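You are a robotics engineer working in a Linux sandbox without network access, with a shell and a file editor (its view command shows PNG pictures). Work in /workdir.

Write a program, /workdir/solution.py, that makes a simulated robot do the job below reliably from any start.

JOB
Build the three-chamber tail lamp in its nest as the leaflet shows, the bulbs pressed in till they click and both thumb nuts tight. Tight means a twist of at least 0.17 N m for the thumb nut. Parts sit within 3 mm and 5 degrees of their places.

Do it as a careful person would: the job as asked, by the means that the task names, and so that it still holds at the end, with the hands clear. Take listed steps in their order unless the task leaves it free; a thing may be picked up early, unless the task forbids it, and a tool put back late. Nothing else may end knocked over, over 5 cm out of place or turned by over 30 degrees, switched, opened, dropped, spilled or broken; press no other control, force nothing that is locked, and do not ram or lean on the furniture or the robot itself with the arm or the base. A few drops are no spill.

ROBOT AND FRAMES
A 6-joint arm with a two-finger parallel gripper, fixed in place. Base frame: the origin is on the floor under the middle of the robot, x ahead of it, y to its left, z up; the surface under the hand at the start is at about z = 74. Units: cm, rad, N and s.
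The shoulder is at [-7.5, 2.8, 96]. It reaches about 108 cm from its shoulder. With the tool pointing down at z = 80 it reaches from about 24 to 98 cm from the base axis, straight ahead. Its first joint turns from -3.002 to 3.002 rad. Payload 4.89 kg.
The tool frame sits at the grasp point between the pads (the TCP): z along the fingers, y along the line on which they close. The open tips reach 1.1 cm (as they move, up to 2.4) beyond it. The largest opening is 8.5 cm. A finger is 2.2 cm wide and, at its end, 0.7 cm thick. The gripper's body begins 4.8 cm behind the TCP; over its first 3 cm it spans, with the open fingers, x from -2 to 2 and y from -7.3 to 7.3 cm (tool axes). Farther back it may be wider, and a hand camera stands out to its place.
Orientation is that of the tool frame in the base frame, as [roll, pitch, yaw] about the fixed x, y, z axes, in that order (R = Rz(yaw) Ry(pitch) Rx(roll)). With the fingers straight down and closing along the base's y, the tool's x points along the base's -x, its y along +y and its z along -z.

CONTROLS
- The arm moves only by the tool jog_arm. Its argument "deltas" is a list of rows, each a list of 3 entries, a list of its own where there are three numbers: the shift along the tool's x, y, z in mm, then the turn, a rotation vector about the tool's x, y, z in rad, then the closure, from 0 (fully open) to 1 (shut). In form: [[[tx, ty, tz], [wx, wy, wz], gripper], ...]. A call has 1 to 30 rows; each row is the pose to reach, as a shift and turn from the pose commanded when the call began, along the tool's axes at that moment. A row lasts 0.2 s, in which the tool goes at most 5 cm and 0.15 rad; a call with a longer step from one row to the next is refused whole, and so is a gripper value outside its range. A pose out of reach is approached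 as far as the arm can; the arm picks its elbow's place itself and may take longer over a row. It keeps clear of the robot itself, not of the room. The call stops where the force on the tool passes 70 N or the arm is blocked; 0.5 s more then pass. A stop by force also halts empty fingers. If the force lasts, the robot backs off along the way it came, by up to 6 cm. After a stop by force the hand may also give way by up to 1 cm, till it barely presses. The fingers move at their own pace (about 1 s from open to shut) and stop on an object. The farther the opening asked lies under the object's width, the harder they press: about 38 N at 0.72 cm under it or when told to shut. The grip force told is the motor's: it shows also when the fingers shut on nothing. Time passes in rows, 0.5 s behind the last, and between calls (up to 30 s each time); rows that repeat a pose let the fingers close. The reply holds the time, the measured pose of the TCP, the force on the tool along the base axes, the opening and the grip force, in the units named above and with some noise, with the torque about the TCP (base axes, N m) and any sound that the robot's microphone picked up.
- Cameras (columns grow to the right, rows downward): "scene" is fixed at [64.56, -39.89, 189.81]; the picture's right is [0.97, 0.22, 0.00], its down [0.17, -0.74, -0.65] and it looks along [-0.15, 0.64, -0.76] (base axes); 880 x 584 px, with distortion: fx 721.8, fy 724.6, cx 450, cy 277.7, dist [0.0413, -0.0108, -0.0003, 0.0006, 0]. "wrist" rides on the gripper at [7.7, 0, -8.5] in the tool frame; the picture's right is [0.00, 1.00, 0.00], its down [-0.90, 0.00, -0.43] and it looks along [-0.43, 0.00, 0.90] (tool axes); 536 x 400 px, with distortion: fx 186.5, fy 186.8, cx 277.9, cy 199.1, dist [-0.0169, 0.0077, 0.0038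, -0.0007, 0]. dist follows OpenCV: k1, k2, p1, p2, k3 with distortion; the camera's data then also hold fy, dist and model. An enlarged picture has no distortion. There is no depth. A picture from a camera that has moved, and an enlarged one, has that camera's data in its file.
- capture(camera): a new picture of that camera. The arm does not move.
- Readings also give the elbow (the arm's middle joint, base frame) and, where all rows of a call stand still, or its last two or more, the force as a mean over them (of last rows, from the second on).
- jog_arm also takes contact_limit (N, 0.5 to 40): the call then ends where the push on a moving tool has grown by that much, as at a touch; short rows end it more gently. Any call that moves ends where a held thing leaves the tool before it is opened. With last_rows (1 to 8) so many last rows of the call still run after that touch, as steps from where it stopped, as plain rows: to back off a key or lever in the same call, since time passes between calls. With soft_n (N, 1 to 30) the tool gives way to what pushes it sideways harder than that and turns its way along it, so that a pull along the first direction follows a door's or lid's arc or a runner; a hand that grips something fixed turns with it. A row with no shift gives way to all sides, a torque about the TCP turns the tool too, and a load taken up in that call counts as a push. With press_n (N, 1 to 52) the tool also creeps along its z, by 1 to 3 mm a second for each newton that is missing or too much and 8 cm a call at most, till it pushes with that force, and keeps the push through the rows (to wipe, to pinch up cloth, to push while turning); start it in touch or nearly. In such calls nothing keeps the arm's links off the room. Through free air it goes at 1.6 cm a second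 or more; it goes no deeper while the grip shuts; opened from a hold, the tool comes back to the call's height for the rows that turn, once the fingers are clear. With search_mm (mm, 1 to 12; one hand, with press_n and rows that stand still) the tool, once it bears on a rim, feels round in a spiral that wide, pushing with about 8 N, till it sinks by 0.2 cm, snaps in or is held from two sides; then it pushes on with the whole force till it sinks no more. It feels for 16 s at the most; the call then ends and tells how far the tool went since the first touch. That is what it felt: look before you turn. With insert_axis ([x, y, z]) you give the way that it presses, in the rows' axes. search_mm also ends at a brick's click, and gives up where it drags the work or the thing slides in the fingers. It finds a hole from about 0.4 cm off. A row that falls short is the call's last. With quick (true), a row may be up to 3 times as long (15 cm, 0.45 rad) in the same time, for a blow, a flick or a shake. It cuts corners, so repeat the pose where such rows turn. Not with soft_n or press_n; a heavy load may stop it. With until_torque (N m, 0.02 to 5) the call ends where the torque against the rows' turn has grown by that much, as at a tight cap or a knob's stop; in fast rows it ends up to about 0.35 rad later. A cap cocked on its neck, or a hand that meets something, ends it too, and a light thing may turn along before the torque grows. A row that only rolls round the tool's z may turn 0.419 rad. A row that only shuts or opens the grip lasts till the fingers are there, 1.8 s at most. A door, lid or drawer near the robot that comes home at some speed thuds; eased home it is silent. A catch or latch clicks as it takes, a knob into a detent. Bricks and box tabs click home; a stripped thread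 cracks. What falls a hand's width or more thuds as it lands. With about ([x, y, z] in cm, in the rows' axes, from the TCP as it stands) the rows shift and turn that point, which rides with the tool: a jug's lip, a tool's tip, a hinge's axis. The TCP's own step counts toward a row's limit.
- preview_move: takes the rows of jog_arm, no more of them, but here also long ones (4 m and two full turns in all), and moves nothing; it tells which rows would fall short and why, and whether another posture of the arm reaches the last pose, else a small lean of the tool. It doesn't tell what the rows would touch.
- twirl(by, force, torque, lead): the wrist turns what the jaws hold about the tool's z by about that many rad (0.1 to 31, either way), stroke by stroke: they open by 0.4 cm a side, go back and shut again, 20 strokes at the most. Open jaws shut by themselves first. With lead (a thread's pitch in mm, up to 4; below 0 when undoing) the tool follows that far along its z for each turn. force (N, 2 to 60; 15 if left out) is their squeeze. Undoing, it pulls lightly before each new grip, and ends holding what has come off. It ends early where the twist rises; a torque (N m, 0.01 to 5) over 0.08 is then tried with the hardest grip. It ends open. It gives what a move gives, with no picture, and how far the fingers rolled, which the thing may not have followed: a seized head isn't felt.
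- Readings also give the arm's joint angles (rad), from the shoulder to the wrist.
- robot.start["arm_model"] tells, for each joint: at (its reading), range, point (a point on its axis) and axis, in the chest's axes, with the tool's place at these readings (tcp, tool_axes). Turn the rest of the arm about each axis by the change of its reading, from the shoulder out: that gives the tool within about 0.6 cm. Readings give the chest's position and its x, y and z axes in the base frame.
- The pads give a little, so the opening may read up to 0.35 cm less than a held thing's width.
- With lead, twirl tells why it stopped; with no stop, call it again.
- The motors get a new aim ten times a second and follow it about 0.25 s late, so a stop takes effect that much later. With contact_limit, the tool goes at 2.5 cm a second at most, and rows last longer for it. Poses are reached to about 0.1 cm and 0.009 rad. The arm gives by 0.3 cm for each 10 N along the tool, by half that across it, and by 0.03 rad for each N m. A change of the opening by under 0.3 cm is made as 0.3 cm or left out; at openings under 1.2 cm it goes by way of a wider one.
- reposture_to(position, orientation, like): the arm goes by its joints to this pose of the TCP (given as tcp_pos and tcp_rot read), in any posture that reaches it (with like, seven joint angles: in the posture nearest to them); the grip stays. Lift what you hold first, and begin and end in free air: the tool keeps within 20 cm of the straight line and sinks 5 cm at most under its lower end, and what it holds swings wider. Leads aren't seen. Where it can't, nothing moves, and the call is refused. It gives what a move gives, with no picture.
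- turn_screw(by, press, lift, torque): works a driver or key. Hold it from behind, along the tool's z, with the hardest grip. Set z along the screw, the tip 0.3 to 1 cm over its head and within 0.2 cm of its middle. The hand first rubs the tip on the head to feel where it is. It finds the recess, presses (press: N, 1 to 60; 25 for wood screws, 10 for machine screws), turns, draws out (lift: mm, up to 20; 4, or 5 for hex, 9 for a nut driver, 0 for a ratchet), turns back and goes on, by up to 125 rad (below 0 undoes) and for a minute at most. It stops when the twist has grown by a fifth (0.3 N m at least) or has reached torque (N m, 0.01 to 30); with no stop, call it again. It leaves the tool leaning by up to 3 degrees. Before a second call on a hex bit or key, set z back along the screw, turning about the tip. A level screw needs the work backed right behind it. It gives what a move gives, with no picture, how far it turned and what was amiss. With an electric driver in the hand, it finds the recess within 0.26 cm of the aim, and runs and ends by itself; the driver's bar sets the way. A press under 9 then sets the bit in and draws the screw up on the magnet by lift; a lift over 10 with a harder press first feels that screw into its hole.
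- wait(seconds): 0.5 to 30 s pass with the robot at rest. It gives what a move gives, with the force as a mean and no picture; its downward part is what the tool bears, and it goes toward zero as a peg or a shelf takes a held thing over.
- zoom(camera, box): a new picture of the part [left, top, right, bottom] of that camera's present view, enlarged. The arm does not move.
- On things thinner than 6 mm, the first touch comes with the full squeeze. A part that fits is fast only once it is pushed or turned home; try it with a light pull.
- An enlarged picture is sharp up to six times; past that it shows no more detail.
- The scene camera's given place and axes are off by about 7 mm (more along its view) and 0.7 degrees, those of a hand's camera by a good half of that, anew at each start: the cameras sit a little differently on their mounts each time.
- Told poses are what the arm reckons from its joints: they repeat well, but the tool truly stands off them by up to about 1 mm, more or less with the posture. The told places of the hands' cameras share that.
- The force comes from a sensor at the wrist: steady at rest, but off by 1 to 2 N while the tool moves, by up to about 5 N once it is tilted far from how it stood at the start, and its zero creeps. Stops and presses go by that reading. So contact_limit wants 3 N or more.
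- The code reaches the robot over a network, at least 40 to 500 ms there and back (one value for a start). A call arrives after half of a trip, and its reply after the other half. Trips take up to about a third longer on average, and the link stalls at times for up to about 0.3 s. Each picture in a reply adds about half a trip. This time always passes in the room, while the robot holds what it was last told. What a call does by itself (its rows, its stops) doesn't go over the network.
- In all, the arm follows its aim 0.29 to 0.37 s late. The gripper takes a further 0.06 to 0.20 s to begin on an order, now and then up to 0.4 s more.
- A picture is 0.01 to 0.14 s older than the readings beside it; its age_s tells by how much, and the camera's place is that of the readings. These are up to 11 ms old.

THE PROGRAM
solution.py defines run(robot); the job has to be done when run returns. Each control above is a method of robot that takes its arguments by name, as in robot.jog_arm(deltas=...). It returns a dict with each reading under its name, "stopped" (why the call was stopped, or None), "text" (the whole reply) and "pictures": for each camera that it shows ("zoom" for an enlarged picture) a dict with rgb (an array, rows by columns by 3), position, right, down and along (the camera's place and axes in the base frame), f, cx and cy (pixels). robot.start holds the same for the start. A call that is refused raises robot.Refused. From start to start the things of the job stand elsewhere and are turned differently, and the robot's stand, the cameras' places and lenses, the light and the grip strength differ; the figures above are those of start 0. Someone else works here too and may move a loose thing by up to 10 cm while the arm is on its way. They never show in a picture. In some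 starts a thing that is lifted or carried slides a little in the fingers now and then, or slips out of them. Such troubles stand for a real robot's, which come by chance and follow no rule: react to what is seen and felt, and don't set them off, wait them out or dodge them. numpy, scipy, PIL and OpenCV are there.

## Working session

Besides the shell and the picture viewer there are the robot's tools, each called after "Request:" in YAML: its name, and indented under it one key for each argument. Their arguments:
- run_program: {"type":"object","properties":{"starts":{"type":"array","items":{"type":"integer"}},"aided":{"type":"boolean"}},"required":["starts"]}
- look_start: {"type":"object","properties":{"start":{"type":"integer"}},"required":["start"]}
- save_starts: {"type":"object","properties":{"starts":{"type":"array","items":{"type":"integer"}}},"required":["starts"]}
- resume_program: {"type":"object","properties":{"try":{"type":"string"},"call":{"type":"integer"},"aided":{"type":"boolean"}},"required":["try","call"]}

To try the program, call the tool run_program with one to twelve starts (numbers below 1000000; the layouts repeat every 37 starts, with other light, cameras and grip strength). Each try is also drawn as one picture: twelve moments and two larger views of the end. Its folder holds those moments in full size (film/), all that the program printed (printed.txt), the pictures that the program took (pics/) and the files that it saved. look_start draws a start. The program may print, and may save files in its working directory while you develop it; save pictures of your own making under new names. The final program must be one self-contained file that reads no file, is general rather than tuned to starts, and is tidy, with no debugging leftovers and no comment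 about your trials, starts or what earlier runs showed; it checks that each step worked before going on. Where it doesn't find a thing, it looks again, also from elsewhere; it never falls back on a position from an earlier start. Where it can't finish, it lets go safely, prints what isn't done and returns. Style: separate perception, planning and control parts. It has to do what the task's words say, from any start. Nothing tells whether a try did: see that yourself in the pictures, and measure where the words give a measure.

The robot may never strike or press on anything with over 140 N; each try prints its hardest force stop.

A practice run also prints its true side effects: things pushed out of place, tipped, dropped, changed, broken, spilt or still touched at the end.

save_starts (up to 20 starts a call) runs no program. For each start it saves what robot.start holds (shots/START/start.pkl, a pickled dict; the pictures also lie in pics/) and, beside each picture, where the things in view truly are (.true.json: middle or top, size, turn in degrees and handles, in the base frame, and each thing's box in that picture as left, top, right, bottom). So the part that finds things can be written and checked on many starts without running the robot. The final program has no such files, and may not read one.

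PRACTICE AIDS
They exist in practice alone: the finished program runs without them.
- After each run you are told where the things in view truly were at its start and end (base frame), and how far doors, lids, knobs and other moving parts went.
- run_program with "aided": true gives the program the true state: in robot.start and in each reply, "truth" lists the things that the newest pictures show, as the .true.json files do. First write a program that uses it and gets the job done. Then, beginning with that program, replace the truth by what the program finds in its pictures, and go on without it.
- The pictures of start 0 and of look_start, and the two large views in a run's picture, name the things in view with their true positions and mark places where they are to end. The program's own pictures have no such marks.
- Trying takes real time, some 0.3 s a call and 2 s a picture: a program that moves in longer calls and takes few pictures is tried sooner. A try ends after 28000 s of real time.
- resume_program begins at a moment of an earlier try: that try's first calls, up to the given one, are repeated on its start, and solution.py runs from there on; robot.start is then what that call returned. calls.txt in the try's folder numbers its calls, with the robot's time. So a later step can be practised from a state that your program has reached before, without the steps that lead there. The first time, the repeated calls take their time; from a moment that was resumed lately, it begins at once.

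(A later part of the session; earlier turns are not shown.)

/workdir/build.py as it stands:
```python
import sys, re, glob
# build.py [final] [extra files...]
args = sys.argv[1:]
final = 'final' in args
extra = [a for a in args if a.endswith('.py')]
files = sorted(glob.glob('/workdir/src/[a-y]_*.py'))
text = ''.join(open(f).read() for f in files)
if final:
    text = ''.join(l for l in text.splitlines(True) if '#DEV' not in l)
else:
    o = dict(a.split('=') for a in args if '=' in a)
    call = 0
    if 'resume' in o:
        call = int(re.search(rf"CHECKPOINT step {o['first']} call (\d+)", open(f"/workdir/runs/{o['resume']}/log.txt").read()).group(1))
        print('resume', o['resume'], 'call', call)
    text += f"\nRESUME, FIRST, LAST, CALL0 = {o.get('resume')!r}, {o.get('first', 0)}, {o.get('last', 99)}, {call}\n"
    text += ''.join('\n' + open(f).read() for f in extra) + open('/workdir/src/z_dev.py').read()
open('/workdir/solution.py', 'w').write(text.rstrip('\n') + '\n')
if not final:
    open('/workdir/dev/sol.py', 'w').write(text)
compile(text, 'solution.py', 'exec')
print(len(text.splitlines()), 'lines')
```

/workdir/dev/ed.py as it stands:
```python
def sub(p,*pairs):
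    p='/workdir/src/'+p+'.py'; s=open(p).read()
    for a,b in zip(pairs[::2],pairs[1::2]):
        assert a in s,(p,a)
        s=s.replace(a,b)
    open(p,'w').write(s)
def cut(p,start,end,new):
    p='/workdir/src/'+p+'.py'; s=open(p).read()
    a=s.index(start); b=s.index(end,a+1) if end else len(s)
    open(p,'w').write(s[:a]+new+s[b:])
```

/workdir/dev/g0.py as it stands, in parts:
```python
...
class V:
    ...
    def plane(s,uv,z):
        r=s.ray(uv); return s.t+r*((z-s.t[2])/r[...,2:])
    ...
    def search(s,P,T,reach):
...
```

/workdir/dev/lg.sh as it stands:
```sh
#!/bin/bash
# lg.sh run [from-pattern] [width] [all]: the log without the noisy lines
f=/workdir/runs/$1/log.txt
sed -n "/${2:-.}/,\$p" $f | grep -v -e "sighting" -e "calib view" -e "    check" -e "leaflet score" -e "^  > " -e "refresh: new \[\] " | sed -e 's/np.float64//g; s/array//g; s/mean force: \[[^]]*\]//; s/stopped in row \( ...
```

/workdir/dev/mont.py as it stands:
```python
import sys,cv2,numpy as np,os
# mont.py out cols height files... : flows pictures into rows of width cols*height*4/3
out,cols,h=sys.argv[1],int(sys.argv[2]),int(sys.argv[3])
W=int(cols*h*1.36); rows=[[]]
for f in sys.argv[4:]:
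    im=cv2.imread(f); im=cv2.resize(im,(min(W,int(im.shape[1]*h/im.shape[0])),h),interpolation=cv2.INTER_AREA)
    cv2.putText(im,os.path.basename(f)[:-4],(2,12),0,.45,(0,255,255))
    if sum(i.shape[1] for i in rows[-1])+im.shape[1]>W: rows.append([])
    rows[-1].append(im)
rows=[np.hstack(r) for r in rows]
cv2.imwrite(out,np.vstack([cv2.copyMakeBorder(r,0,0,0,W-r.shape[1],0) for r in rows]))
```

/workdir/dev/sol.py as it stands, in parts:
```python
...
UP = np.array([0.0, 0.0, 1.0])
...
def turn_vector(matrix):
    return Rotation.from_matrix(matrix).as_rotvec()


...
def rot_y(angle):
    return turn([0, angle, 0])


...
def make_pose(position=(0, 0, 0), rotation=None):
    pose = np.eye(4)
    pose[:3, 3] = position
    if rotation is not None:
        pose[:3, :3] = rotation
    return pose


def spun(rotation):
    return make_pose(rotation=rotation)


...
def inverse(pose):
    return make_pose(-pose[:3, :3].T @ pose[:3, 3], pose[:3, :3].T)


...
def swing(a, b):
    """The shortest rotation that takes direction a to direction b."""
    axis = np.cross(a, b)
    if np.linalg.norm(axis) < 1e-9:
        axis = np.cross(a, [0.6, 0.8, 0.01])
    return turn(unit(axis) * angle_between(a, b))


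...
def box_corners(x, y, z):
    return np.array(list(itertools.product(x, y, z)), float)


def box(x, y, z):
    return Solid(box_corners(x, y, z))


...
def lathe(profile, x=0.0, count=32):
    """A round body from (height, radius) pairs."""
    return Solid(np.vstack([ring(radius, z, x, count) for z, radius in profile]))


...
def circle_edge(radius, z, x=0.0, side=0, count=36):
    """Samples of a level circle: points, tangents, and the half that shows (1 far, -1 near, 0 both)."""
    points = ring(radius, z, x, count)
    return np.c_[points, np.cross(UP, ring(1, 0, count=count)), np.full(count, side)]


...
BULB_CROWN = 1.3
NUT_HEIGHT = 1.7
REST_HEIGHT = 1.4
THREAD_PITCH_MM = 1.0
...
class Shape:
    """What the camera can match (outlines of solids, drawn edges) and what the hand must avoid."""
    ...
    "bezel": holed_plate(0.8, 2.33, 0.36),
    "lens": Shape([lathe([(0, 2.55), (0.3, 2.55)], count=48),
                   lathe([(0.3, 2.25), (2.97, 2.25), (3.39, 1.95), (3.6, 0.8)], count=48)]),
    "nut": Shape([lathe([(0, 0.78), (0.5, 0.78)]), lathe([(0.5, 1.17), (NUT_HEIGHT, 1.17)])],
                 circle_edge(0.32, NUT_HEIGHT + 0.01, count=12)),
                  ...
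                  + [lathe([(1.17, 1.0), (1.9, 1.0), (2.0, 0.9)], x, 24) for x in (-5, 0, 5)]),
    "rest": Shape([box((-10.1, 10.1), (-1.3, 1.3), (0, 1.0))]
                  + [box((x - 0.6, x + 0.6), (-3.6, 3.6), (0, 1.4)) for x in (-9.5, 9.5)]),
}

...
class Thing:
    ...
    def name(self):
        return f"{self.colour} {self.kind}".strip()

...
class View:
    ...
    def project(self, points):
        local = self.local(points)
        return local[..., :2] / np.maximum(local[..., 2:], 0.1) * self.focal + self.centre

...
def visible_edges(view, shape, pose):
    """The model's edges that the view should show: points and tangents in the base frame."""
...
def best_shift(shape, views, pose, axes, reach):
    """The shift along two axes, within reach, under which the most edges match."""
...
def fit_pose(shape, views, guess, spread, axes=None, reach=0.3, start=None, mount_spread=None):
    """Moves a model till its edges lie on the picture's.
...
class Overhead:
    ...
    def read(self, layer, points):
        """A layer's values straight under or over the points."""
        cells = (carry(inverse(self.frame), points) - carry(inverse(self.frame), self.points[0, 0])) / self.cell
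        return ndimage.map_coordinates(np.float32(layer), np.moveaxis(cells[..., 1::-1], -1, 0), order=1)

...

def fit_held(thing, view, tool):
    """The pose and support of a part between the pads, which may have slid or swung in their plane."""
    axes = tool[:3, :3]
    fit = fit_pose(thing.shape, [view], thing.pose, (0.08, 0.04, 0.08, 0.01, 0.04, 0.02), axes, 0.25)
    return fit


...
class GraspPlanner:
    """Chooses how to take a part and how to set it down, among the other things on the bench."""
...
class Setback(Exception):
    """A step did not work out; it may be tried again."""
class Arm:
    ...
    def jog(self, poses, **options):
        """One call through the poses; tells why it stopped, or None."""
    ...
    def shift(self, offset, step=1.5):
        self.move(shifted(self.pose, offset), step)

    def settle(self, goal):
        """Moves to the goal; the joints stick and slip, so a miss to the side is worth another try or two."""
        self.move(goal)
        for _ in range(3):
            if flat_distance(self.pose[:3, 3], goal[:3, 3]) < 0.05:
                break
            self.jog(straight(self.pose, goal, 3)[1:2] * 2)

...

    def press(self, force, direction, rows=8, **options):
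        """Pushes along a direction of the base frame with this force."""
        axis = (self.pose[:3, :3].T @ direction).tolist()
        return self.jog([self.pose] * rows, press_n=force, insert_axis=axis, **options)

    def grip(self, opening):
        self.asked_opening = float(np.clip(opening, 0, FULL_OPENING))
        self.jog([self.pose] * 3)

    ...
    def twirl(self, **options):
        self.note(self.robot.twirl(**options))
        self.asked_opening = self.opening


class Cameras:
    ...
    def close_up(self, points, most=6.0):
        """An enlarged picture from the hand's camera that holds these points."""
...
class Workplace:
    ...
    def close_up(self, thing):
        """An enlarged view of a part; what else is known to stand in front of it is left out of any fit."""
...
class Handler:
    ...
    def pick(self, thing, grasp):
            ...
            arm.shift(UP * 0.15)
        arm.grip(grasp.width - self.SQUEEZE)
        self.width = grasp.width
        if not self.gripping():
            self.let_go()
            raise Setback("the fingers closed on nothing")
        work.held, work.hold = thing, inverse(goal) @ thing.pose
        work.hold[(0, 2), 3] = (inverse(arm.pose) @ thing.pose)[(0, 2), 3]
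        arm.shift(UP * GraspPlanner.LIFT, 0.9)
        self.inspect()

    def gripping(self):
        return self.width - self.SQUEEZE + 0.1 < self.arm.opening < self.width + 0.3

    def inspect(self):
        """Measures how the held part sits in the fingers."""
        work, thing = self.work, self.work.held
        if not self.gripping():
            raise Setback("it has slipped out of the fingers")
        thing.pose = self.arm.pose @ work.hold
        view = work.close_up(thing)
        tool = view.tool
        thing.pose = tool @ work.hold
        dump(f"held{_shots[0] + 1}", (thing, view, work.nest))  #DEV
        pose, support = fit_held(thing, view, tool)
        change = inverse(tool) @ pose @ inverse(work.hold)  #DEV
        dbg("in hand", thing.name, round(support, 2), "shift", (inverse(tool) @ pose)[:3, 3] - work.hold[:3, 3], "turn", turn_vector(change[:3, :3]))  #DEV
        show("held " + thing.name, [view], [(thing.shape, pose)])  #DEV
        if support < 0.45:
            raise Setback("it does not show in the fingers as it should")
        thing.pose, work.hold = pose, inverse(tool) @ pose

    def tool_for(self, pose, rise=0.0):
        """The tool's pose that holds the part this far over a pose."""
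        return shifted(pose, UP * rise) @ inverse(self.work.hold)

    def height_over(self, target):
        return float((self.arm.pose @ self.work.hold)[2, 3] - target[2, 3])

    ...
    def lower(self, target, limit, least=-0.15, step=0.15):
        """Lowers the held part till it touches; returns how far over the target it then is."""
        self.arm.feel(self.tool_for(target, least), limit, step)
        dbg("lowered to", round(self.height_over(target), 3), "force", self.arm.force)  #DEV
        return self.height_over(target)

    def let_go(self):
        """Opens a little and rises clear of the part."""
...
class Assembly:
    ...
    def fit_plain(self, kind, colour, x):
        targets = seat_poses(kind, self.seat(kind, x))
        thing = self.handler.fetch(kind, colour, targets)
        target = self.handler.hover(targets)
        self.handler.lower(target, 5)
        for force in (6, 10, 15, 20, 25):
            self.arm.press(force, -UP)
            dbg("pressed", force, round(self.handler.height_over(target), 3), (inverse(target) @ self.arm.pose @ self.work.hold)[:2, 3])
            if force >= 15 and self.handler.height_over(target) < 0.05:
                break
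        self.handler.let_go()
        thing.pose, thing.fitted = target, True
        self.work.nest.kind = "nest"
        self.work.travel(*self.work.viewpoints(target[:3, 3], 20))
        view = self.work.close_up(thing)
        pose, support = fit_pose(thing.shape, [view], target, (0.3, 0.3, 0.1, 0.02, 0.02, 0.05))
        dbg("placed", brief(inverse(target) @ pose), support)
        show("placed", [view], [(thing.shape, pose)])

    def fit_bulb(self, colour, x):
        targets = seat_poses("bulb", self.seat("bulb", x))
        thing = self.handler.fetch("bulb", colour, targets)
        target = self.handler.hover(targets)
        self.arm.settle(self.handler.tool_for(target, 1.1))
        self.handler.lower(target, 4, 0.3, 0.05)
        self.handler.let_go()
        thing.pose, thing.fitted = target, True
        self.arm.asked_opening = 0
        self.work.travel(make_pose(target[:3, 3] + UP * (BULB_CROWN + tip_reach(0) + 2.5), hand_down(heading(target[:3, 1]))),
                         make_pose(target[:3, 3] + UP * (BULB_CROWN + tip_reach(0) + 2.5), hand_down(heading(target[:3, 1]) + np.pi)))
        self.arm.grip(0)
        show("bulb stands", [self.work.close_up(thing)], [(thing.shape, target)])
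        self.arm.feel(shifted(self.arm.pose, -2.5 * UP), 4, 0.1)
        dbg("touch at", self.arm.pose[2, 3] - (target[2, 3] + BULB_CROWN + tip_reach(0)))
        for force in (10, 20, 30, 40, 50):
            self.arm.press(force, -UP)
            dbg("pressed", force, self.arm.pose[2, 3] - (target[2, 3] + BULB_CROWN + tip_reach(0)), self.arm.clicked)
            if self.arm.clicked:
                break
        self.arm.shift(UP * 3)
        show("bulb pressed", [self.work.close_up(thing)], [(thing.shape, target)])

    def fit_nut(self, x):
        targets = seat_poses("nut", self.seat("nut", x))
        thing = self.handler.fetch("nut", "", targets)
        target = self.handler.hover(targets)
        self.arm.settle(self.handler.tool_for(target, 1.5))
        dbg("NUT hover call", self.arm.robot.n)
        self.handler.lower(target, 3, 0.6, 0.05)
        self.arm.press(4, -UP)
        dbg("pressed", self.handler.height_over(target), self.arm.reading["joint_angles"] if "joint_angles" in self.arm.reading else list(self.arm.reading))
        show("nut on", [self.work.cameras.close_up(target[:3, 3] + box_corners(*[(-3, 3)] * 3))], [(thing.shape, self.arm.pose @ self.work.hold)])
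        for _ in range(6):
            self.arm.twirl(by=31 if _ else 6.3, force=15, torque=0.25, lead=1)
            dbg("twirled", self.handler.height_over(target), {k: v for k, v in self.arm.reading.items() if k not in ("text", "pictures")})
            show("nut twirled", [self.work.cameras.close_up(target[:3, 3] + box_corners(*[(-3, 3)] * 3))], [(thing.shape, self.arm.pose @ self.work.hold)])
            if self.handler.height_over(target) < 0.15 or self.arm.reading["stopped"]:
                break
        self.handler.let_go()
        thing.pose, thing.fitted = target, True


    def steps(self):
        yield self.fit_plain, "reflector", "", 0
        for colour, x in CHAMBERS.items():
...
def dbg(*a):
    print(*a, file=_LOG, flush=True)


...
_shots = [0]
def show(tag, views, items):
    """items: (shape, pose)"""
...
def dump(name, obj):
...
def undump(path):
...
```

```bash
cd /workdir; dev/lg.sh 017_start4 . 700 | grep -v -e wait0 | head -40; ls runs/017_start4
```

```text
CHECKPOINT step 9 call 297
located nut [82.756 39.888 74.029] z[-0. -0. 1.] h-53.01 0.7
pick nut [82.756 39.888 76.824] z[ 0. 0. -1.] h-165.00 open 3.7399999999999998 final True cost 0.0
pre-grasp [82.729 39.861 74.024] z[-0.001 0.001 1. ] h-52.14 0.61 moved [-0.026 -0.027 -0.006]
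 #305 t638.7 jog_a19 {'cl': 5} [82.74, 39.85, 76.8] F [1.2, -0.6, 0.6] w 3.73 0.1
in hand nut 0.89 shift [-0.145 0.02 0.236] turn [-0.006 0.058 -0.004]
in hand nut 0.89 shift [-0.047 0.006 0.058] turn [-0.007 -0.005 -0.002]
NUT hover call 312
 #313 t658.4 jog_a19 {'cl': 3} [43.78, 67.74, 82.56] F [0.9, 0.9, 0.5] w 2.39 21.3 TOUCH
lowered to 0.755 force [0.9 0.9 0.5]
 #314 t661.0 jog_a8 {'press_n': 4} [43.8, 67.74, 82.13] F [-0.3, -0.2, 4.5] w 2.39 20.9 
pressed 0.32541766615221945 ['stopped', 'text', 'time', 'tcp_pos', 'tcp_rot', 'ft_force', 'mean force', 'ft_torque', 'grip_width', 'gripper_force', 'joint angles', 'elbow', "joints allow a turn about the tool's z of", 'chest position', 'chest axes', 'pictures']
 #316 t691.4 twirl0 {'by': 6.3, 'force': 15, 'torque': 0.25, 'lead': 1} [43.83, 67.71, 82.26] F [1.3, -0.3, -0.1] w 3.56 0.1 heard: thud fingers rolled: 6.301 strokes: 4
twirled 0.4568102154339613 {'stopped': None, 'time': 691.4, 'tcp_pos': [43.83, 67.71, 82.26], 'tcp_rot': [-3.129, 0.056, -2.761], 'ft_force': [1.3, -0.3, -0.1], 'mean force': [0.69, -0.37, 0.26], 'ft_torque': [0.06, 0.15, 0.0], 'grip_width': 3.56, 'gripper_force': 0.1, 'joint angles': [0.901, 0.824, 0.0, 1.25, 2.117, 1.609, 0.52], 'elbow': [24.78, 24.89, 124.9], 'chest position': [0.0, 0.01, 96.0], 'chest axes': [[1.0, 0.0, 0.0], [0.0, 1.0, 0.0], [0.0, 0.0, 1.0]], 'heard': 'thud', 'fingers rolled': 6.301, 'strokes': 4}
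 #318 t759.8 twirl0 {'by': 31, 'force': 15, 'torque': 0.25, 'lead': 1} [43.51, 67.67, 83.07] F [0.5, -1.1, 0.5] w 0.0 28.8 fingers rolled: 14.661 strokes: 6 stopped: the grip shut on nothing
twirled 1.2588896838977632 {'stopped': 'the grip shut on nothing', 'time': 759.8, 'tcp_pos': [43.51, 67.67, 83.07], 'tcp_rot': [-3.089, 0.018, -1.721], 'ft_force': [0.5, -1.1, 0.5], 'mean force': [-0.12, -0.72, 1.46], 'ft_torque': [0.15, 0.07, 0.01], 'grip_width': 0.0, 'gripper_force': 28.8, 'joint angles': [0.902, 0.81, 0.0, 1.251, 2.103, 1.607, -0.518], 'elbow': [24.48, 24.59, 125.29], 'chest position': [0.0, 0.01, 96.0], 'chest axes': [[1.0, 0.0, 0.0], [0.0, 1.0, 0.0], [0.0, 0.0, 1.0]], 'fingers rolled': 14.661, 'strokes': 6}
CHECKPOINT step 10 call 322
calls.txt
ck10.pkl
ck9.pkl
film
film.png
held3.pkl
held4.pkl
log.txt
ov001_locate_nut.jpg
ov002_pre_nut.jpg
ov003_held_nut.jpg
ov004_held_nut.jpg
ov005_nut_on.jpg
ov006_nut_twirled.jpg
ov007_nut_twirled.jpg
pics
printed.txt
solution.py
```

```bash
cd /workdir; python3 dev/mont.py dev/v.png 3 400 runs/017_start4/ov00[3-7]*.jpg; ls runs/01[0-7]*/held*.pkl | wc -l; cat dev/t8.py 2>/dev/null | head -30; ls dev
```

```text
38
import sys; sys.path.insert(0,'/workdir/dev')
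from sol import *
print(hand_down(0,0.5).round(2))
b=Thing('bulb',make_pose((0,0,75),rot_z(0)@rot_y(np.pi/2+.05)))
g=[g for g in grasps_of(b) if g.final][3]
print(g, carry(g.pose,CAMERA_IN_TOOL[:3,3]))
cal7.npy
ed.py
g0.py
g1.py
g2.py
g3.py
g4.py
g5.py
g6.py
leaflet.png
lg.sh
m1.py
m2.py
ml.py
mont.py
none.py
r_pos.py
r_survey.py
r_x.py
sol.py
starts0.png
starts1.png
t1.py
t2.py
t3.py
t4.py
t5.py
t6.py
t7.py
t8.py
v.png
v2.png
xbase.py
```

View /workdir/dev/v.png

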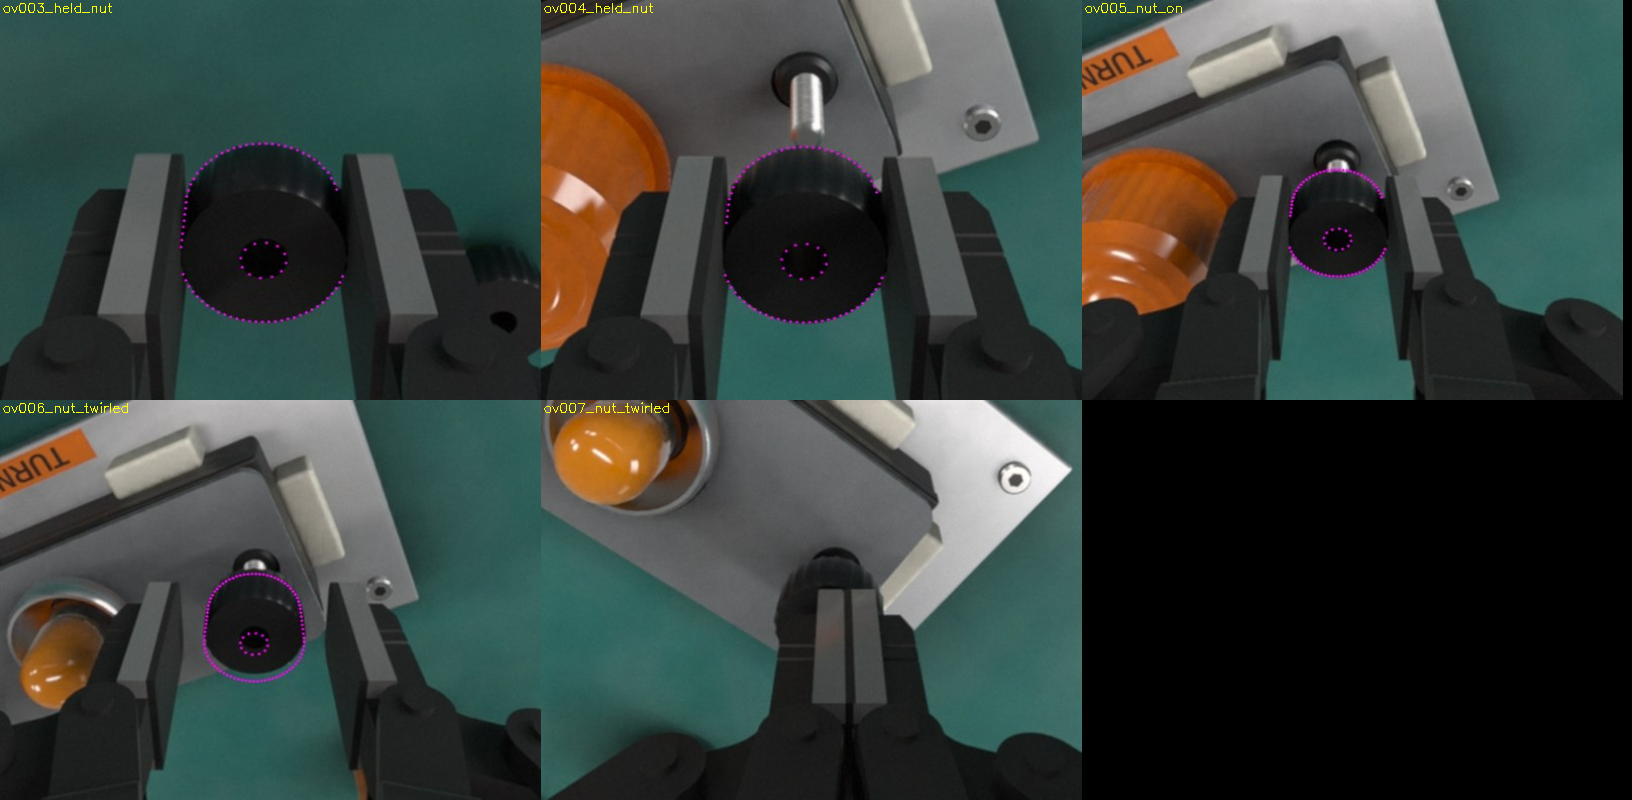

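```bash
cd /workdir; cat > dev/t9.py <<'EOF'
import sys, glob, re; sys.path.insert(0,'/workdir/dev')
from sol import *
for run in sys.argv[1:]:
    fs = sorted(glob.glob(run+'/held*.pkl'), key=lambda f:int(re.search(r'held(\d+)',f).group(1)))
    last=None
    for f in fs:
        thing, view, nest = undump(f)
        tool = view.tool
        n=int(re.search(r'held(\d+)',f).group(1))
        if last is None or n!=last+1:
            hold0 = inverse(tool)@thing.pose
        last=n
        g = tool@hold0
        out=[]
        for spread in ((0.1,0.05,0.01,0.004,0.004,0.02),(0.4,0.05,0.4,0.01,0.1,0.02)):
            p,s = fit_pose(thing.shape,[view],g,spread,tool[:3,:3],0.25)
            h=inverse(tool)@p
            out.append(f"{(h[:3,3]-hold0[:3,3]).round(2)} {turn_vector(h[:3,:3]@hold0[:3,:3].T).round(3)} {s:.2f}")
        print(run[5:8], n, thing.name.ljust(11), *out)
EOF
python3 dev/t9.py runs/010_start4 runs/011_start4 runs/014_start4 runs/017_start4
```

```text
011 3 reflector   [ 0.01  0.03 -0.  ] [-0.     0.     0.001] 0.77 [ 0.03  0.04 -0.06] [-0.005  0.007  0.   ] 0.76
011 4 reflector   [ 0.01  0.03 -0.01] [-0.001  0.002 -0.006] 0.77 [ 0.02  0.04 -0.05] [-0.005  0.007 -0.005] 0.75
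011 8 orange bulb [ 0.01 -0.06 -0.  ] [-0.    -0.001  0.037] 0.73 [ 0.01 -0.02 -0.01] [ 0.015 -0.055  0.044] 0.75
011 9 orange bulb [ 0.05 -0.01  0.01] [ 0.    -0.001  0.076] 0.74 [ 0.09 -0.05 -0.04] [-0.014 -0.074  0.048] 0.75
011 12 orange bulb [-0.08  0.03 -0.  ] [-0.002 -0.001 -0.02 ] 0.88 [-0.07  0.03 -0.01] [-0.009 -0.008 -0.027] 0.89
011 13 orange bulb [-0.09  0.03 -0.  ] [-0.001 -0.001 -0.012] 0.82 [-0.07  0.03 -0.03] [-0.013 -0.018 -0.019] 0.87
011 18 clear bulb  [-0.12  0.03 -0.  ] [-0.002  0.001  0.002] 0.88 [-0.06  0.03 -0.12] [-0.007  0.007 -0.008] 0.89
011 19 clear bulb  [-0.13  0.03 -0.  ] [-0.001  0.002  0.002] 0.79 [-0.02  0.02 -0.22] [-0.002  0.006  0.008] 0.77
011 24 clear bulb  [-0.    0.03 -0.  ] [-0.001  0.     0.009] 0.88 [ 0.01  0.03 -0.04] [-0.002  0.003  0.009] 0.86
011 25 clear bulb  [0.18 0.03 0.  ] [ 0.001 -0.002  0.002] 0.78 [0.16 0.03 0.03] [ 0.001 -0.019  0.004] 0.80
011 30 gasket      [0.06 0.02 0.  ] [-0.    -0.002  0.004] 0.91 [ 0.07  0.02 -0.  ] [-0.001 -0.004  0.004] 0.91
011 31 gasket      [0.08 0.02 0.  ] [ 0.001 -0.003  0.001] 0.86 [ 0.07 -0.01  0.05] [ 0.009 -0.004  0.007] 0.90
014 3 gasket      [ 0.06  0.03 -0.  ] [-0.001  0.     0.003] 0.92 [ 0.07  0.03 -0.01] [-0.003 -0.     0.003] 0.92
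014 4 gasket      [0.08 0.02 0.  ] [ 0.    -0.002  0.001] 0.85 [0.07 0.02 0.04] [ 0.005 -0.003  0.003] 0.87
014 8 orange lens [-0.    0.02  0.01] [0.    0.    0.001] 0.79 [0.01 0.02 0.07] [ 0.001  0.047 -0.006] 0.84
014 9 orange lens [-0.01  0.02  0.02] [-0.    -0.001  0.004] 0.80 [-0.    0.02  0.07] [ 0.     0.033 -0.003] 0.85
014 13 red lens    [-0.    0.02  0.  ] [-0.001  0.    -0.004] 0.58 [-0.03  0.03  0.12] [-0.011  0.021 -0.009] 0.77
014 14 red lens    [0.   0.02 0.01] [ 0.001 -0.001 -0.003] 0.57 [-0.01  0.03  0.12] [-0.008  0.028  0.002] 0.83
014 18 white lens  [0.01 0.02 0.02] [ 0.001 -0.003  0.002] 0.72 [0.02 0.02 0.12] [-0.001  0.058 -0.006] 0.87
014 19 white lens  [0.   0.01 0.03] [-0.002 -0.004 -0.003] 0.74 [0.01 0.01 0.1 ] [-0.001  0.047 -0.001] 0.84
014 23 bezel       [0.06 0.01 0.  ] [ 0.001  0.001 -0.003] 0.83 [0.05 0.01 0.02] [ 0.005  0.002 -0.002] 0.82
014 24 bezel       [0.02 0.01 0.01] [ 0.    -0.002  0.001] 0.83 [0.   0.02 0.07] [-0.002 -0.    -0.   ] 0.75
017 3 nut         [0.   0.02 0.01] [-0.     0.004  0.003] 0.58 [-0.24  0.02  0.31] [ 0.     0.007 -0.006] 0.90
017 4 nut         [0.03 0.02 0.  ] [ 0.    -0.     0.004] 0.53 [-0.2   0.02  0.3 ] [-0.008  0.051 -0.002] 0.88
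```

```bash
cd /workdir; cat > dev/t10.py <<'EOF'
import sys, glob, re; sys.path.insert(0,'/workdir/dev')
from sol import *
def load(run, ns):
    out=[]
    for a in ns:
        thing, view, nest = undump(f'runs/{run}/held{a}.pkl'); h0=inverse(view.tool)@thing.pose
        out.append((view,h0))
        thing, view, nest = undump(f'runs/{run}/held{a+1}.pkl'); out.append((view,h0))
    return out
def score(shape,data):
    r=[]
    for view,h0 in data:
        p,s=fit_pose(shape,[view],view.tool@h0,(0.1,0.05,0.002,0.002,0.002,0.02),view.tool[:3,:3],0.15)
        r.append(s)
    return np.mean(r)
def wide(shape,data):
    for view,h0 in data:
        p,s=fit_pose(shape,[view],view.tool@h0,(0.4,0.05,0.4,0.01,0.1,0.02),view.tool[:3,:3],0.25)
        h=inverse(view.tool)@p
        print('   ',(h[:3,3]-h0[:3,3]).round(2),turn_vector(h[:3,:3]@h0[:3,:3].T).round(3),round(s,2))
def opt(make,x,data,steps):
    x=list(x); best=score(make(*x),data); print(x,best)
    for st in steps:
        for i in range(len(x)):
            for d in (st,-st):
                while True:
                    y=list(x); y[i]=round(y[i]+d,3); s=score(make(*y),data)
                    if s>best+1e-3: x,best=y,s
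                    else: break
        print(x,best)
    wide(make(*x),data)
nut=lambda r,lo,hi,hole: Shape([lathe([(0,0.78),(lo,0.78)]),lathe([(lo,r),(hi,r)])],circle_edge(hole,hi+0.01,count=12))
opt(nut,(1.17,0.5,1.7,0.32),load('017_start4',[3]),(0.04,0.02,0.01))
lens=lambda rf,hf,rb,h1,r2,h2,r3: Shape([lathe([(0,rf),(hf,rf)],count=48),lathe([(hf,rb),(h1,rb),(h2,r2),(3.6,r3)],count=48)])
opt(lens,(2.55,.3,2.25,2.97,1.95,3.39,0.8),load('014_start4',[8,13,18]),(0.04,0.02))
EOF
python3 dev/t10.py
```

```text
[1.17, 0.5, 1.7, 0.32] 0.5028840125686055
[1.13, 0.54, 1.7, 0.32] 0.8343239272169872
[1.13, 0.52, 1.7, 0.32] 0.8379961323599521
[1.13, 0.52, 1.7, 0.32] 0.8379961323599521
    [-0.01  0.02 -0.  ] [-0.007  0.013 -0.002] 0.85
    [-0.01  0.02  0.01] [-0.008  0.028  0.   ] 0.83
[2.55, 0.3, 2.25, 2.97, 1.95, 3.39, 0.8] 0.6477161857301555
[2.51, 0.46, 2.25, 2.93, 1.95, 3.39, 0.8] 0.7909950060941227
[2.51, 0.46, 2.25, 2.93, 1.95, 3.39, 0.8] 0.7909950060941227
    [0.09 0.02 0.01] [-0.001  0.057  0.006] 0.78
    [0.08 0.02 0.01] [-0.002  0.042  0.012] 0.84
    [0.02 0.02 0.03] [-0.006 -0.013  0.001] 0.79
    [0.05 0.02 0.05] [-0.003  0.016 -0.003] 0.84
    [0.09 0.02 0.05] [-0.006  0.058 -0.005] 0.82
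    [0.08 0.02 0.04] [-0.006  0.05   0.003] 0.84
```

```bash
cd /workdir; cat > dev/t11.py <<'EOF'
import sys, glob, re; sys.path.insert(0,'/workdir/dev')
from sol import *
ims=[]
for a in (8,13,18):
    thing, view, nest = undump(f'runs/014_start4/held{a}.pkl')
    im=cv2.resize(np.ascontiguousarray(view.rgb[...,::-1]),None,fx=2,fy=2,interpolation=cv2.INTER_CUBIC)
    for u in view.project(visible_edges(view,thing.shape,thing.pose)[0]): cv2.circle(im,(int((u[0]*2+.5)*8),int((u[1]*2+.5)*8)),8,(255,0,255),-1,cv2.LINE_AA,3)
    ims.append(im[:,230:850])
cv2.imwrite('dev/v.png',np.hstack(ims))
EOF
python3 dev/t11.py
```

```text
(no output)
```

View /workdir/dev/v.png

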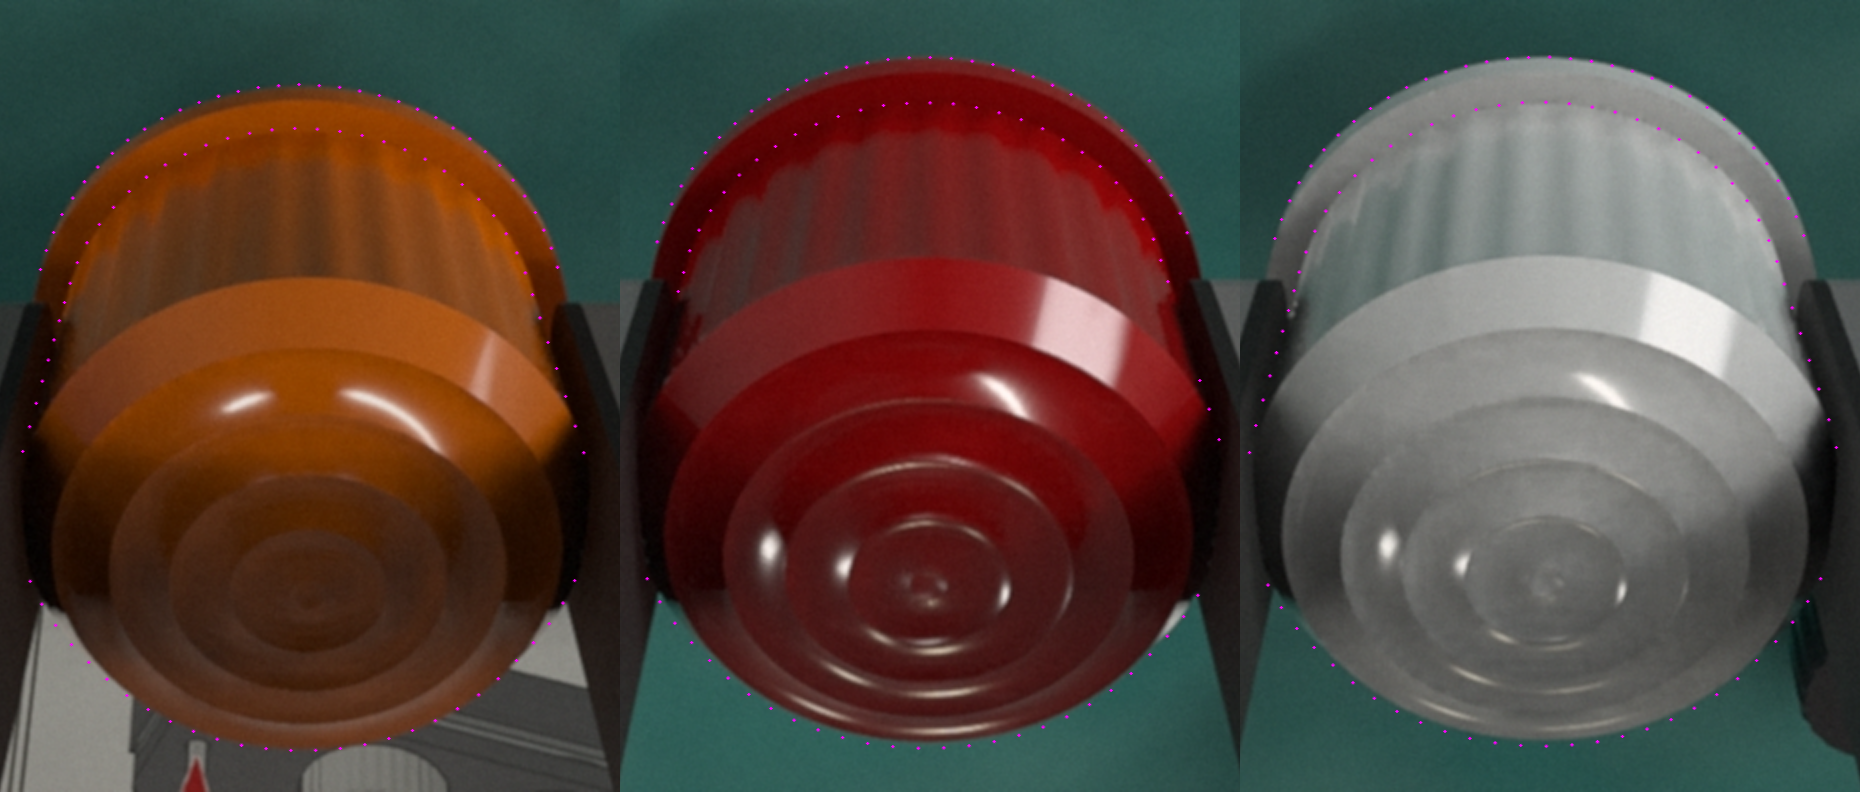

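```bash
cd /workdir; python3 - <<'EOF'
s=open('dev/t10.py').read()
s=s[:s.index('nut=lambda')]+'''
lens=lambda rf,rb,r1,h1,r2,h2,r3: Shape([lathe([(0,rf),(.3,rf)],count=48),lathe([(.3,rb),(h1,r1),(h2,r2),(3.6,r3)],count=48)],np.vstack([circle_edge(r1+.005,h1,side=-1,count=60),circle_edge(r2+.005,h2,side=-1,count=60)]))
d=load('014_start4',[8,13,18])
opt(lens,(2.55,2.25,2.2,3.0,1.9,3.35,0.8),d,(0.04,0.02,0.01))
opt(lens,(2.53,2.2,2.15,3.05,1.85,3.4,0.6),d,(0.04,0.02,0.01))
'''
open('dev/t10b.py','w').write(s)
EOF
python3 dev/t10b.py
```

```text
[2.55, 2.25, 2.2, 3.0, 1.9, 3.35, 0.8] 0.6497569033453728
[2.55, 2.25, 2.24, 2.96, 1.9, 3.39, 0.8] 0.745728046221578
[2.57, 2.25, 2.22, 2.96, 1.9, 3.39, 0.8] 0.8221426927713688
[2.57, 2.25, 2.22, 2.95, 1.9, 3.39, 0.8] 0.8234281637372144
    [-0.01  0.01 -0.02] [ 0.003  0.003 -0.002] 0.87
    [-0.01  0.02 -0.01] [ 0.003  0.006 -0.002] 0.87
    [-0.04  0.04  0.05] [-0.01   0.004 -0.001] 0.75
    [-0.02  0.03  0.04] [-0.006  0.006 -0.   ] 0.82
    [-0.01  0.02  0.02] [-0.003  0.009 -0.001] 0.88
    [-0.01  0.01  0.01] [-0.001  0.009 -0.001] 0.81
[2.53, 2.2, 2.15, 3.05, 1.85, 3.4, 0.6] 0.5153259859113978
[2.49, 2.2, 2.19, 3.05, 1.81, 3.4, 0.6] 0.6477397405547412
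[2.51, 2.2, 2.19, 3.07, 1.81, 3.4, 0.6] 0.6711707454465651
[2.51, 2.2, 2.19, 3.07, 1.82, 3.41, 0.6] 0.6741774374804517
    [ 0.1   0.01 -0.17] [ 0.003 -0.012 -0.001] 0.74
    [ 0.09  0.01 -0.14] [ 0.004 -0.01  -0.001] 0.76
    [0.04 0.04 0.01] [-0.007 -0.008 -0.005] 0.72
    [ 0.08  0.03 -0.09] [-0.006 -0.011 -0.003] 0.72
    [ 0.1   0.02 -0.11] [-0.002 -0.006 -0.   ] 0.71
    [ 0.1   0.02 -0.12] [-0.005 -0.006 -0.002] 0.66
```

```bash
cd /workdir; python3 - <<'EOF'
import sys; sys.path.insert(0,'dev')
from ed import *
sub('a_base','''    "lens": Shape([lathe([(0, 2.55), (0.3, 2.55)], count=48),
                   lathe([(0.3, 2.25), (2.97, 2.25), (3.39, 1.95), (3.6, 0.8)], count=48)]),
    "nut": Shape([lathe([(0, 0.78), (0.5, 0.78)]), lathe([(0.5, 1.17), (NUT_HEIGHT, 1.17)])],''',
'''    "lens": Shape([lathe([(0, 2.57), (0.3, 2.57)], count=48),
                   lathe([(0.3, 2.25), (2.95, 2.22), (3.39, 1.9), (LENS_HEIGHT, 0.8)], count=48)],
                  np.vstack([circle_edge(2.225, 2.95, side=-1, count=60), circle_edge(1.905, 3.39, side=-1, count=60)])),
    "nut": Shape([lathe([(0, 0.78), (0.5, 0.78)]), lathe([(0.5, 1.135), (NUT_HEIGHT, 1.135)])],''',
'NUT_HEIGHT = 1.7\n','LENS_HEIGHT = 3.6\nNUT_HEIGHT = 1.7\n',
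'''    "rest": Shape([box((-10.1, 10.1), (-1.3, 1.3), (0, 1.0))]
                  + [box((x - 0.6, x + 0.6), (-3.6, 3.6), (0, 1.4)) for x in (-9.5, 9.5)]),
''','')
cut('c_find','def fit_held(',None,'''def fit_held(thing, view, leeway):
    """The pose and support of a part between the pads, and whether it has slid or swung in their plane.

    One view says little of depth, so the depth in the fingers is kept unless the part has plainly moved.
    """
    shape, guess, axes = thing.shape, thing.pose, view.tool[:3, :3]
    steady = fit_pose(shape, [view], guess, (0.1, 0.05, 0.01, 0.004, 0.005, 0.02), axes, 0.25)
    spread = (0.2, 0.05, 0.2, 0.01, 0.1, 0.02)
    fits = [fit_pose(shape, [view], guess, spread, axes, 0.25)]
    if fits[0][1] < 0.7:
        pads = view.tool @ make_pose((0, 0, 1.5))
        for angle in np.linspace(-0.45, 0.45, 11):
            start = best_shift(shape, [view], pads @ spun(rot_y(angle)) @ inverse(pads) @ guess, axes.T[::2], 0.9)
            fits.append(fit_pose(shape, [view], start, spread, axes, 0.25))
    loose = max(fits, key=lambda fit: fit[1])
    for name, (pose, support) in (("steady", steady), ("loose", loose)):  #DEV
        dbg("   held", name, round(support, 2), axes.T @ (pose - guess)[:3, 3], axes.T @ turn_vector(pose[:3, :3] @ guess[:3, :3].T))  #DEV
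    slid = loose[1] > steady[1] + 0.1 or abs((steady[0] - guess)[:3, 3] @ axes[:, 0]) > leeway
    return (*(loose if slid else steady), slid)


''')
cut('g_handle','    def inspect(self):','    def tool_for(','''    def inspect(self, leeway=0.07):
        """Measures how the held part sits in the fingers."""
        work, thing = self.work, self.work.held
        if not self.gripping():
            raise Setback("it has slipped out of the fingers")
        thing.pose = self.arm.pose @ work.hold
        view = work.close_up(thing)
        thing.pose = view.tool @ work.hold
        dump(f"held{_shots[0] + 1}", (thing, view, work.nest))  #DEV
        pose, support, slid = fit_held(thing, view, leeway)
        dbg("in hand", thing.name, round(support, 2), "SLID" * bool(slid))  #DEV
        show("held " + thing.name, [view], [(thing.shape, pose)])  #DEV
        if support < 0.45:
            raise Setback("it does not show in the fingers as it should")
        thing.pose, work.hold = pose, inverse(view.tool) @ pose

''')
sub('g_handle','''        arm.shift(UP * GraspPlanner.LIFT, 0.9)
        self.inspect()''','''        arm.shift(UP * GraspPlanner.LIFT, 0.9)
        self.inspect(0.2)''')
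sub('h_build','''        self.handler.lower(target, 4, 0.3, 0.05)
''','''        if self.handler.lower(target, 4, 0.3, 0.05) > 0.45:
            self.arm.press(4, -UP, search_mm=3)
            dbg("searched", self.handler.height_over(target), (inverse(target) @ self.arm.pose @ self.work.hold)[:2, 3])
''',
'''        for force in (10, 20, 30, 40, 50):
            self.arm.press(force, -UP)
''','''        for force in (10, 20, 30, 40, 50):
            self.arm.press(force, -UP, spot=target[:3, 3])
''')
cut('h_build','''        dbg("NUT hover call"''','''        self.handler.let_go()
        thing.pose, thing.fitted = target, True


''','''        self.handler.lower(target, 3, 0.6, 0.05)
        self.arm.press(4, -UP)
        dbg("pressed", self.handler.height_over(target), (inverse(target) @ self.arm.pose @ self.work.hold)[:2, 3])
        show("nut on", [self.work.cameras.close_up(target[:3, 3] + box_corners(*[(-3, 3)] * 3))], [(thing.shape, self.arm.pose @ self.work.hold)])
        self.arm.grip(3.1)
        def centre():
            self.arm.settle(make_pose((*target[:2, 3], self.arm.pose[2, 3]), swing(self.arm.pose[:3, 2], -UP) @ self.arm.pose[:3, :3]))
        centre()
        dbg("NUT centred call", self.arm.robot.n, self.handler.height_over(target))
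        for _ in range(12):
            self.arm.twirl(by=6.3, force=15, torque=0.25, lead=1)
            dbg("twirled", self.handler.height_over(target), self.arm.pose[:2, 3] - target[:2, 3], self.arm.pose[:3, 2], self.arm.reading["joint angles"][-1])
            show("nut twirled", [self.work.cameras.close_up(target[:3, 3] + box_corners(*[(-3, 3)] * 3))], [(thing.shape, self.arm.pose @ self.work.hold)])
            if self.arm.reading["stopped"]:
                break
''')
cut('e_ctl','    def press(self','    def grip(','''    def press(self, force, direction, rows=8, spot=None, **options):
        """Pushes along a direction of the base frame with this force; the tool, which gives, is kept over the spot."""
        axis = (self.pose[:3, :3].T @ direction).tolist()
        pose = self.pose if spot is None else make_pose((*spot[:2], self.pose[2, 3]), self.pose[:3, :3])
        return self.jog([pose] * rows, press_n=force, insert_axis=axis, **options)

''')
EOF
python3 build.py
```

```text
1904 lines
```

Request:
run_program:
  starts: [1,2]

```text
start 1: the program crashed; ended at 537 s after 266 calls; force stops 0; side effects: none; picture: runs/018_start1/film.png
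truly, at the start (base frame, cm): triple reflector middle [51.5, 39.7, 74.8], turned -36.0 degrees; lamp gasket middle [41.4, 73.7, 75.6], turned 48.0 degrees; lamp bezel middle [77.6, 31.1, 75.8], turned 46.0 degrees; orange lens middle [79.6, 10.7, 75.8], turned -28.0 degrees; red lens middle [96.4, 32.6, 75.8], turned -66.0 degrees; white lens middle [96.4, 16.3, 75.8], turned 58.0 degrees; orange wedge bulb middle [26.1, 78.4, 75.0], turned 26.0 degrees; clear wedge bulb middle [47.9, 60.6, 75.0], turned 109.0 degrees; clear wedge bulb middle [41.8, 65.1, 75.0], turned 174.0 degrees; thumb nut middle [84.5, 27.0, 74.8], turned -77.0 degrees; thumb nut middle [81.5, 19.1, 74.8], turned 56.0 degrees; yellow parts rest middle [41.4, 73.7, 74.7], turned -42.0 degrees; bulb rack middle [35.7, 80.3, 75.0], turned -45.0 degrees; lamp housing middle [62.9, 48.8, 77.5], turned -45.0 degrees
truly, at the end (base frame, cm): triple reflector middle [63.0, 48.8, 77.7], turned -45.0 degrees; lamp gasket middle [63.0, 48.8, 77.4], turned -45.0 degrees; lamp bezel middle [77.6, 31.1, 75.8], turned 46.0 degrees; red lens middle [62.9, 48.7, 79.4], turned 4.0 degrees; white lens middle [94.4, 18.4, 75.8], turned 56.0 degrees; clear wedge bulb middle [67.2, 44.6, 78.7], turned -45.0 degrees; thumb nut middle [84.5, 27.0, 74.8], turned -77.0 degrees; thumb nut middle [81.5, 19.1, 74.8], turned 56.0 degrees; blue parts rest middle [77.6, 31.1, 74.7], turned -44.0 degrees; lamp housing middle [63.0, 48.8, 77.5], turned -45.0 degrees; leaflet middle [87.1, 63.4, 87.3], turned -38.0 degrees
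Traceback (most recent call last):
  File "solution.py", line 1901, in run
    _run(Recorder(robot))
    ~~~~^^^^^^^^^^^^^^^^^
  File "solution.py", line 1775, in run
    step(*arguments)
    ~~~~^^^^^^^^^^^^
  File "solution.py", line 1682, in fit_plain
    target = self.handler.hover(targets)
  File "solution.py", line 1633, in hover
    self.work.travel(self.tool_for(target, HOVER_HEIGHTS[kind] + 0.5))
    ~~~~~~~~~~~~~~~~^^^^^^^^^^^^^^^^^^^^^^^^^^^^^^^^^^^^^^^^^^^^^^^^^^
  File "solution.py", line 1408, in travel
    self.arm.follow(way)
    ~~~~~~~~~~~~~~~^^^^^
  File "solution.py", line 1266, in follow
    raise Setback(f"the move was stopped: {stop}")
<run_path>.Setback: the move was stopped: stopped in row 7: the held thing left the tool; the commanded pose is now the measured one

start 2: the program ran to its end; ended at 1044 s after 386 calls; force stops 0; side effects: none; picture: runs/018_start2/film.png
truly, at the start (base frame, cm): triple reflector middle [24.0, 55.7, 74.8], turned 93.0 degrees; lamp gasket middle [23.1, 76.6, 75.6], turned 47.0 degrees; lamp bezel middle [58.6, 37.9, 75.8], turned 52.0 degrees; orange lens middle [89.1, 28.9, 75.8], turned 40.0 degrees; red lens middle [78.2, 13.2, 75.8], turned -52.0 degrees; white lens middle [65.4, 30.0, 75.8], turned 149.0 degrees; orange wedge bulb middle [42.2, 67.7, 75.0], turned 118.0 degrees; clear wedge bulb middle [35.7, 77.9, 75.0], turned -61.0 degrees; clear wedge bulb middle [32.5, 66.4, 75.0], turned 119.0 degrees; thumb nut middle [39.5, 37.9, 74.8], turned -172.0 degrees; thumb nut middle [67.0, 19.3, 74.8], turned 89.0 degrees; yellow parts rest middle [23.1, 76.6, 74.7], turned -43.0 degrees; bulb rack middle [18.0, 83.8, 75.0], turned -45.0 degrees
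truly, at the end (base frame, cm): lamp gasket middle [45.3, 52.4, 77.4], turned -45.0 degrees; lamp bezel middle [45.3, 52.3, 78.3], turned -45.0 degrees; orange lens middle [41.0, 56.5, 79.4], turned 71.0 degrees; red lens middle [45.3, 52.4, 79.4], turned -50.0 degrees; white lens middle [49.5, 48.1, 79.4], turned 140.0 degrees; thumb nut middle [36.8, 60.7, 79.7], turned 64.0 degrees; thumb nut middle [53.6, 44.0, 79.6], turned 111.0 degrees; blue parts rest middle [58.6, 37.9, 74.7], turned -38.0 degrees; lamp housing middle [45.2, 52.4, 77.5], turned -45.0 degrees; leaflet middle [71.4, 64.3, 87.3], turned -54.0 degrees
```

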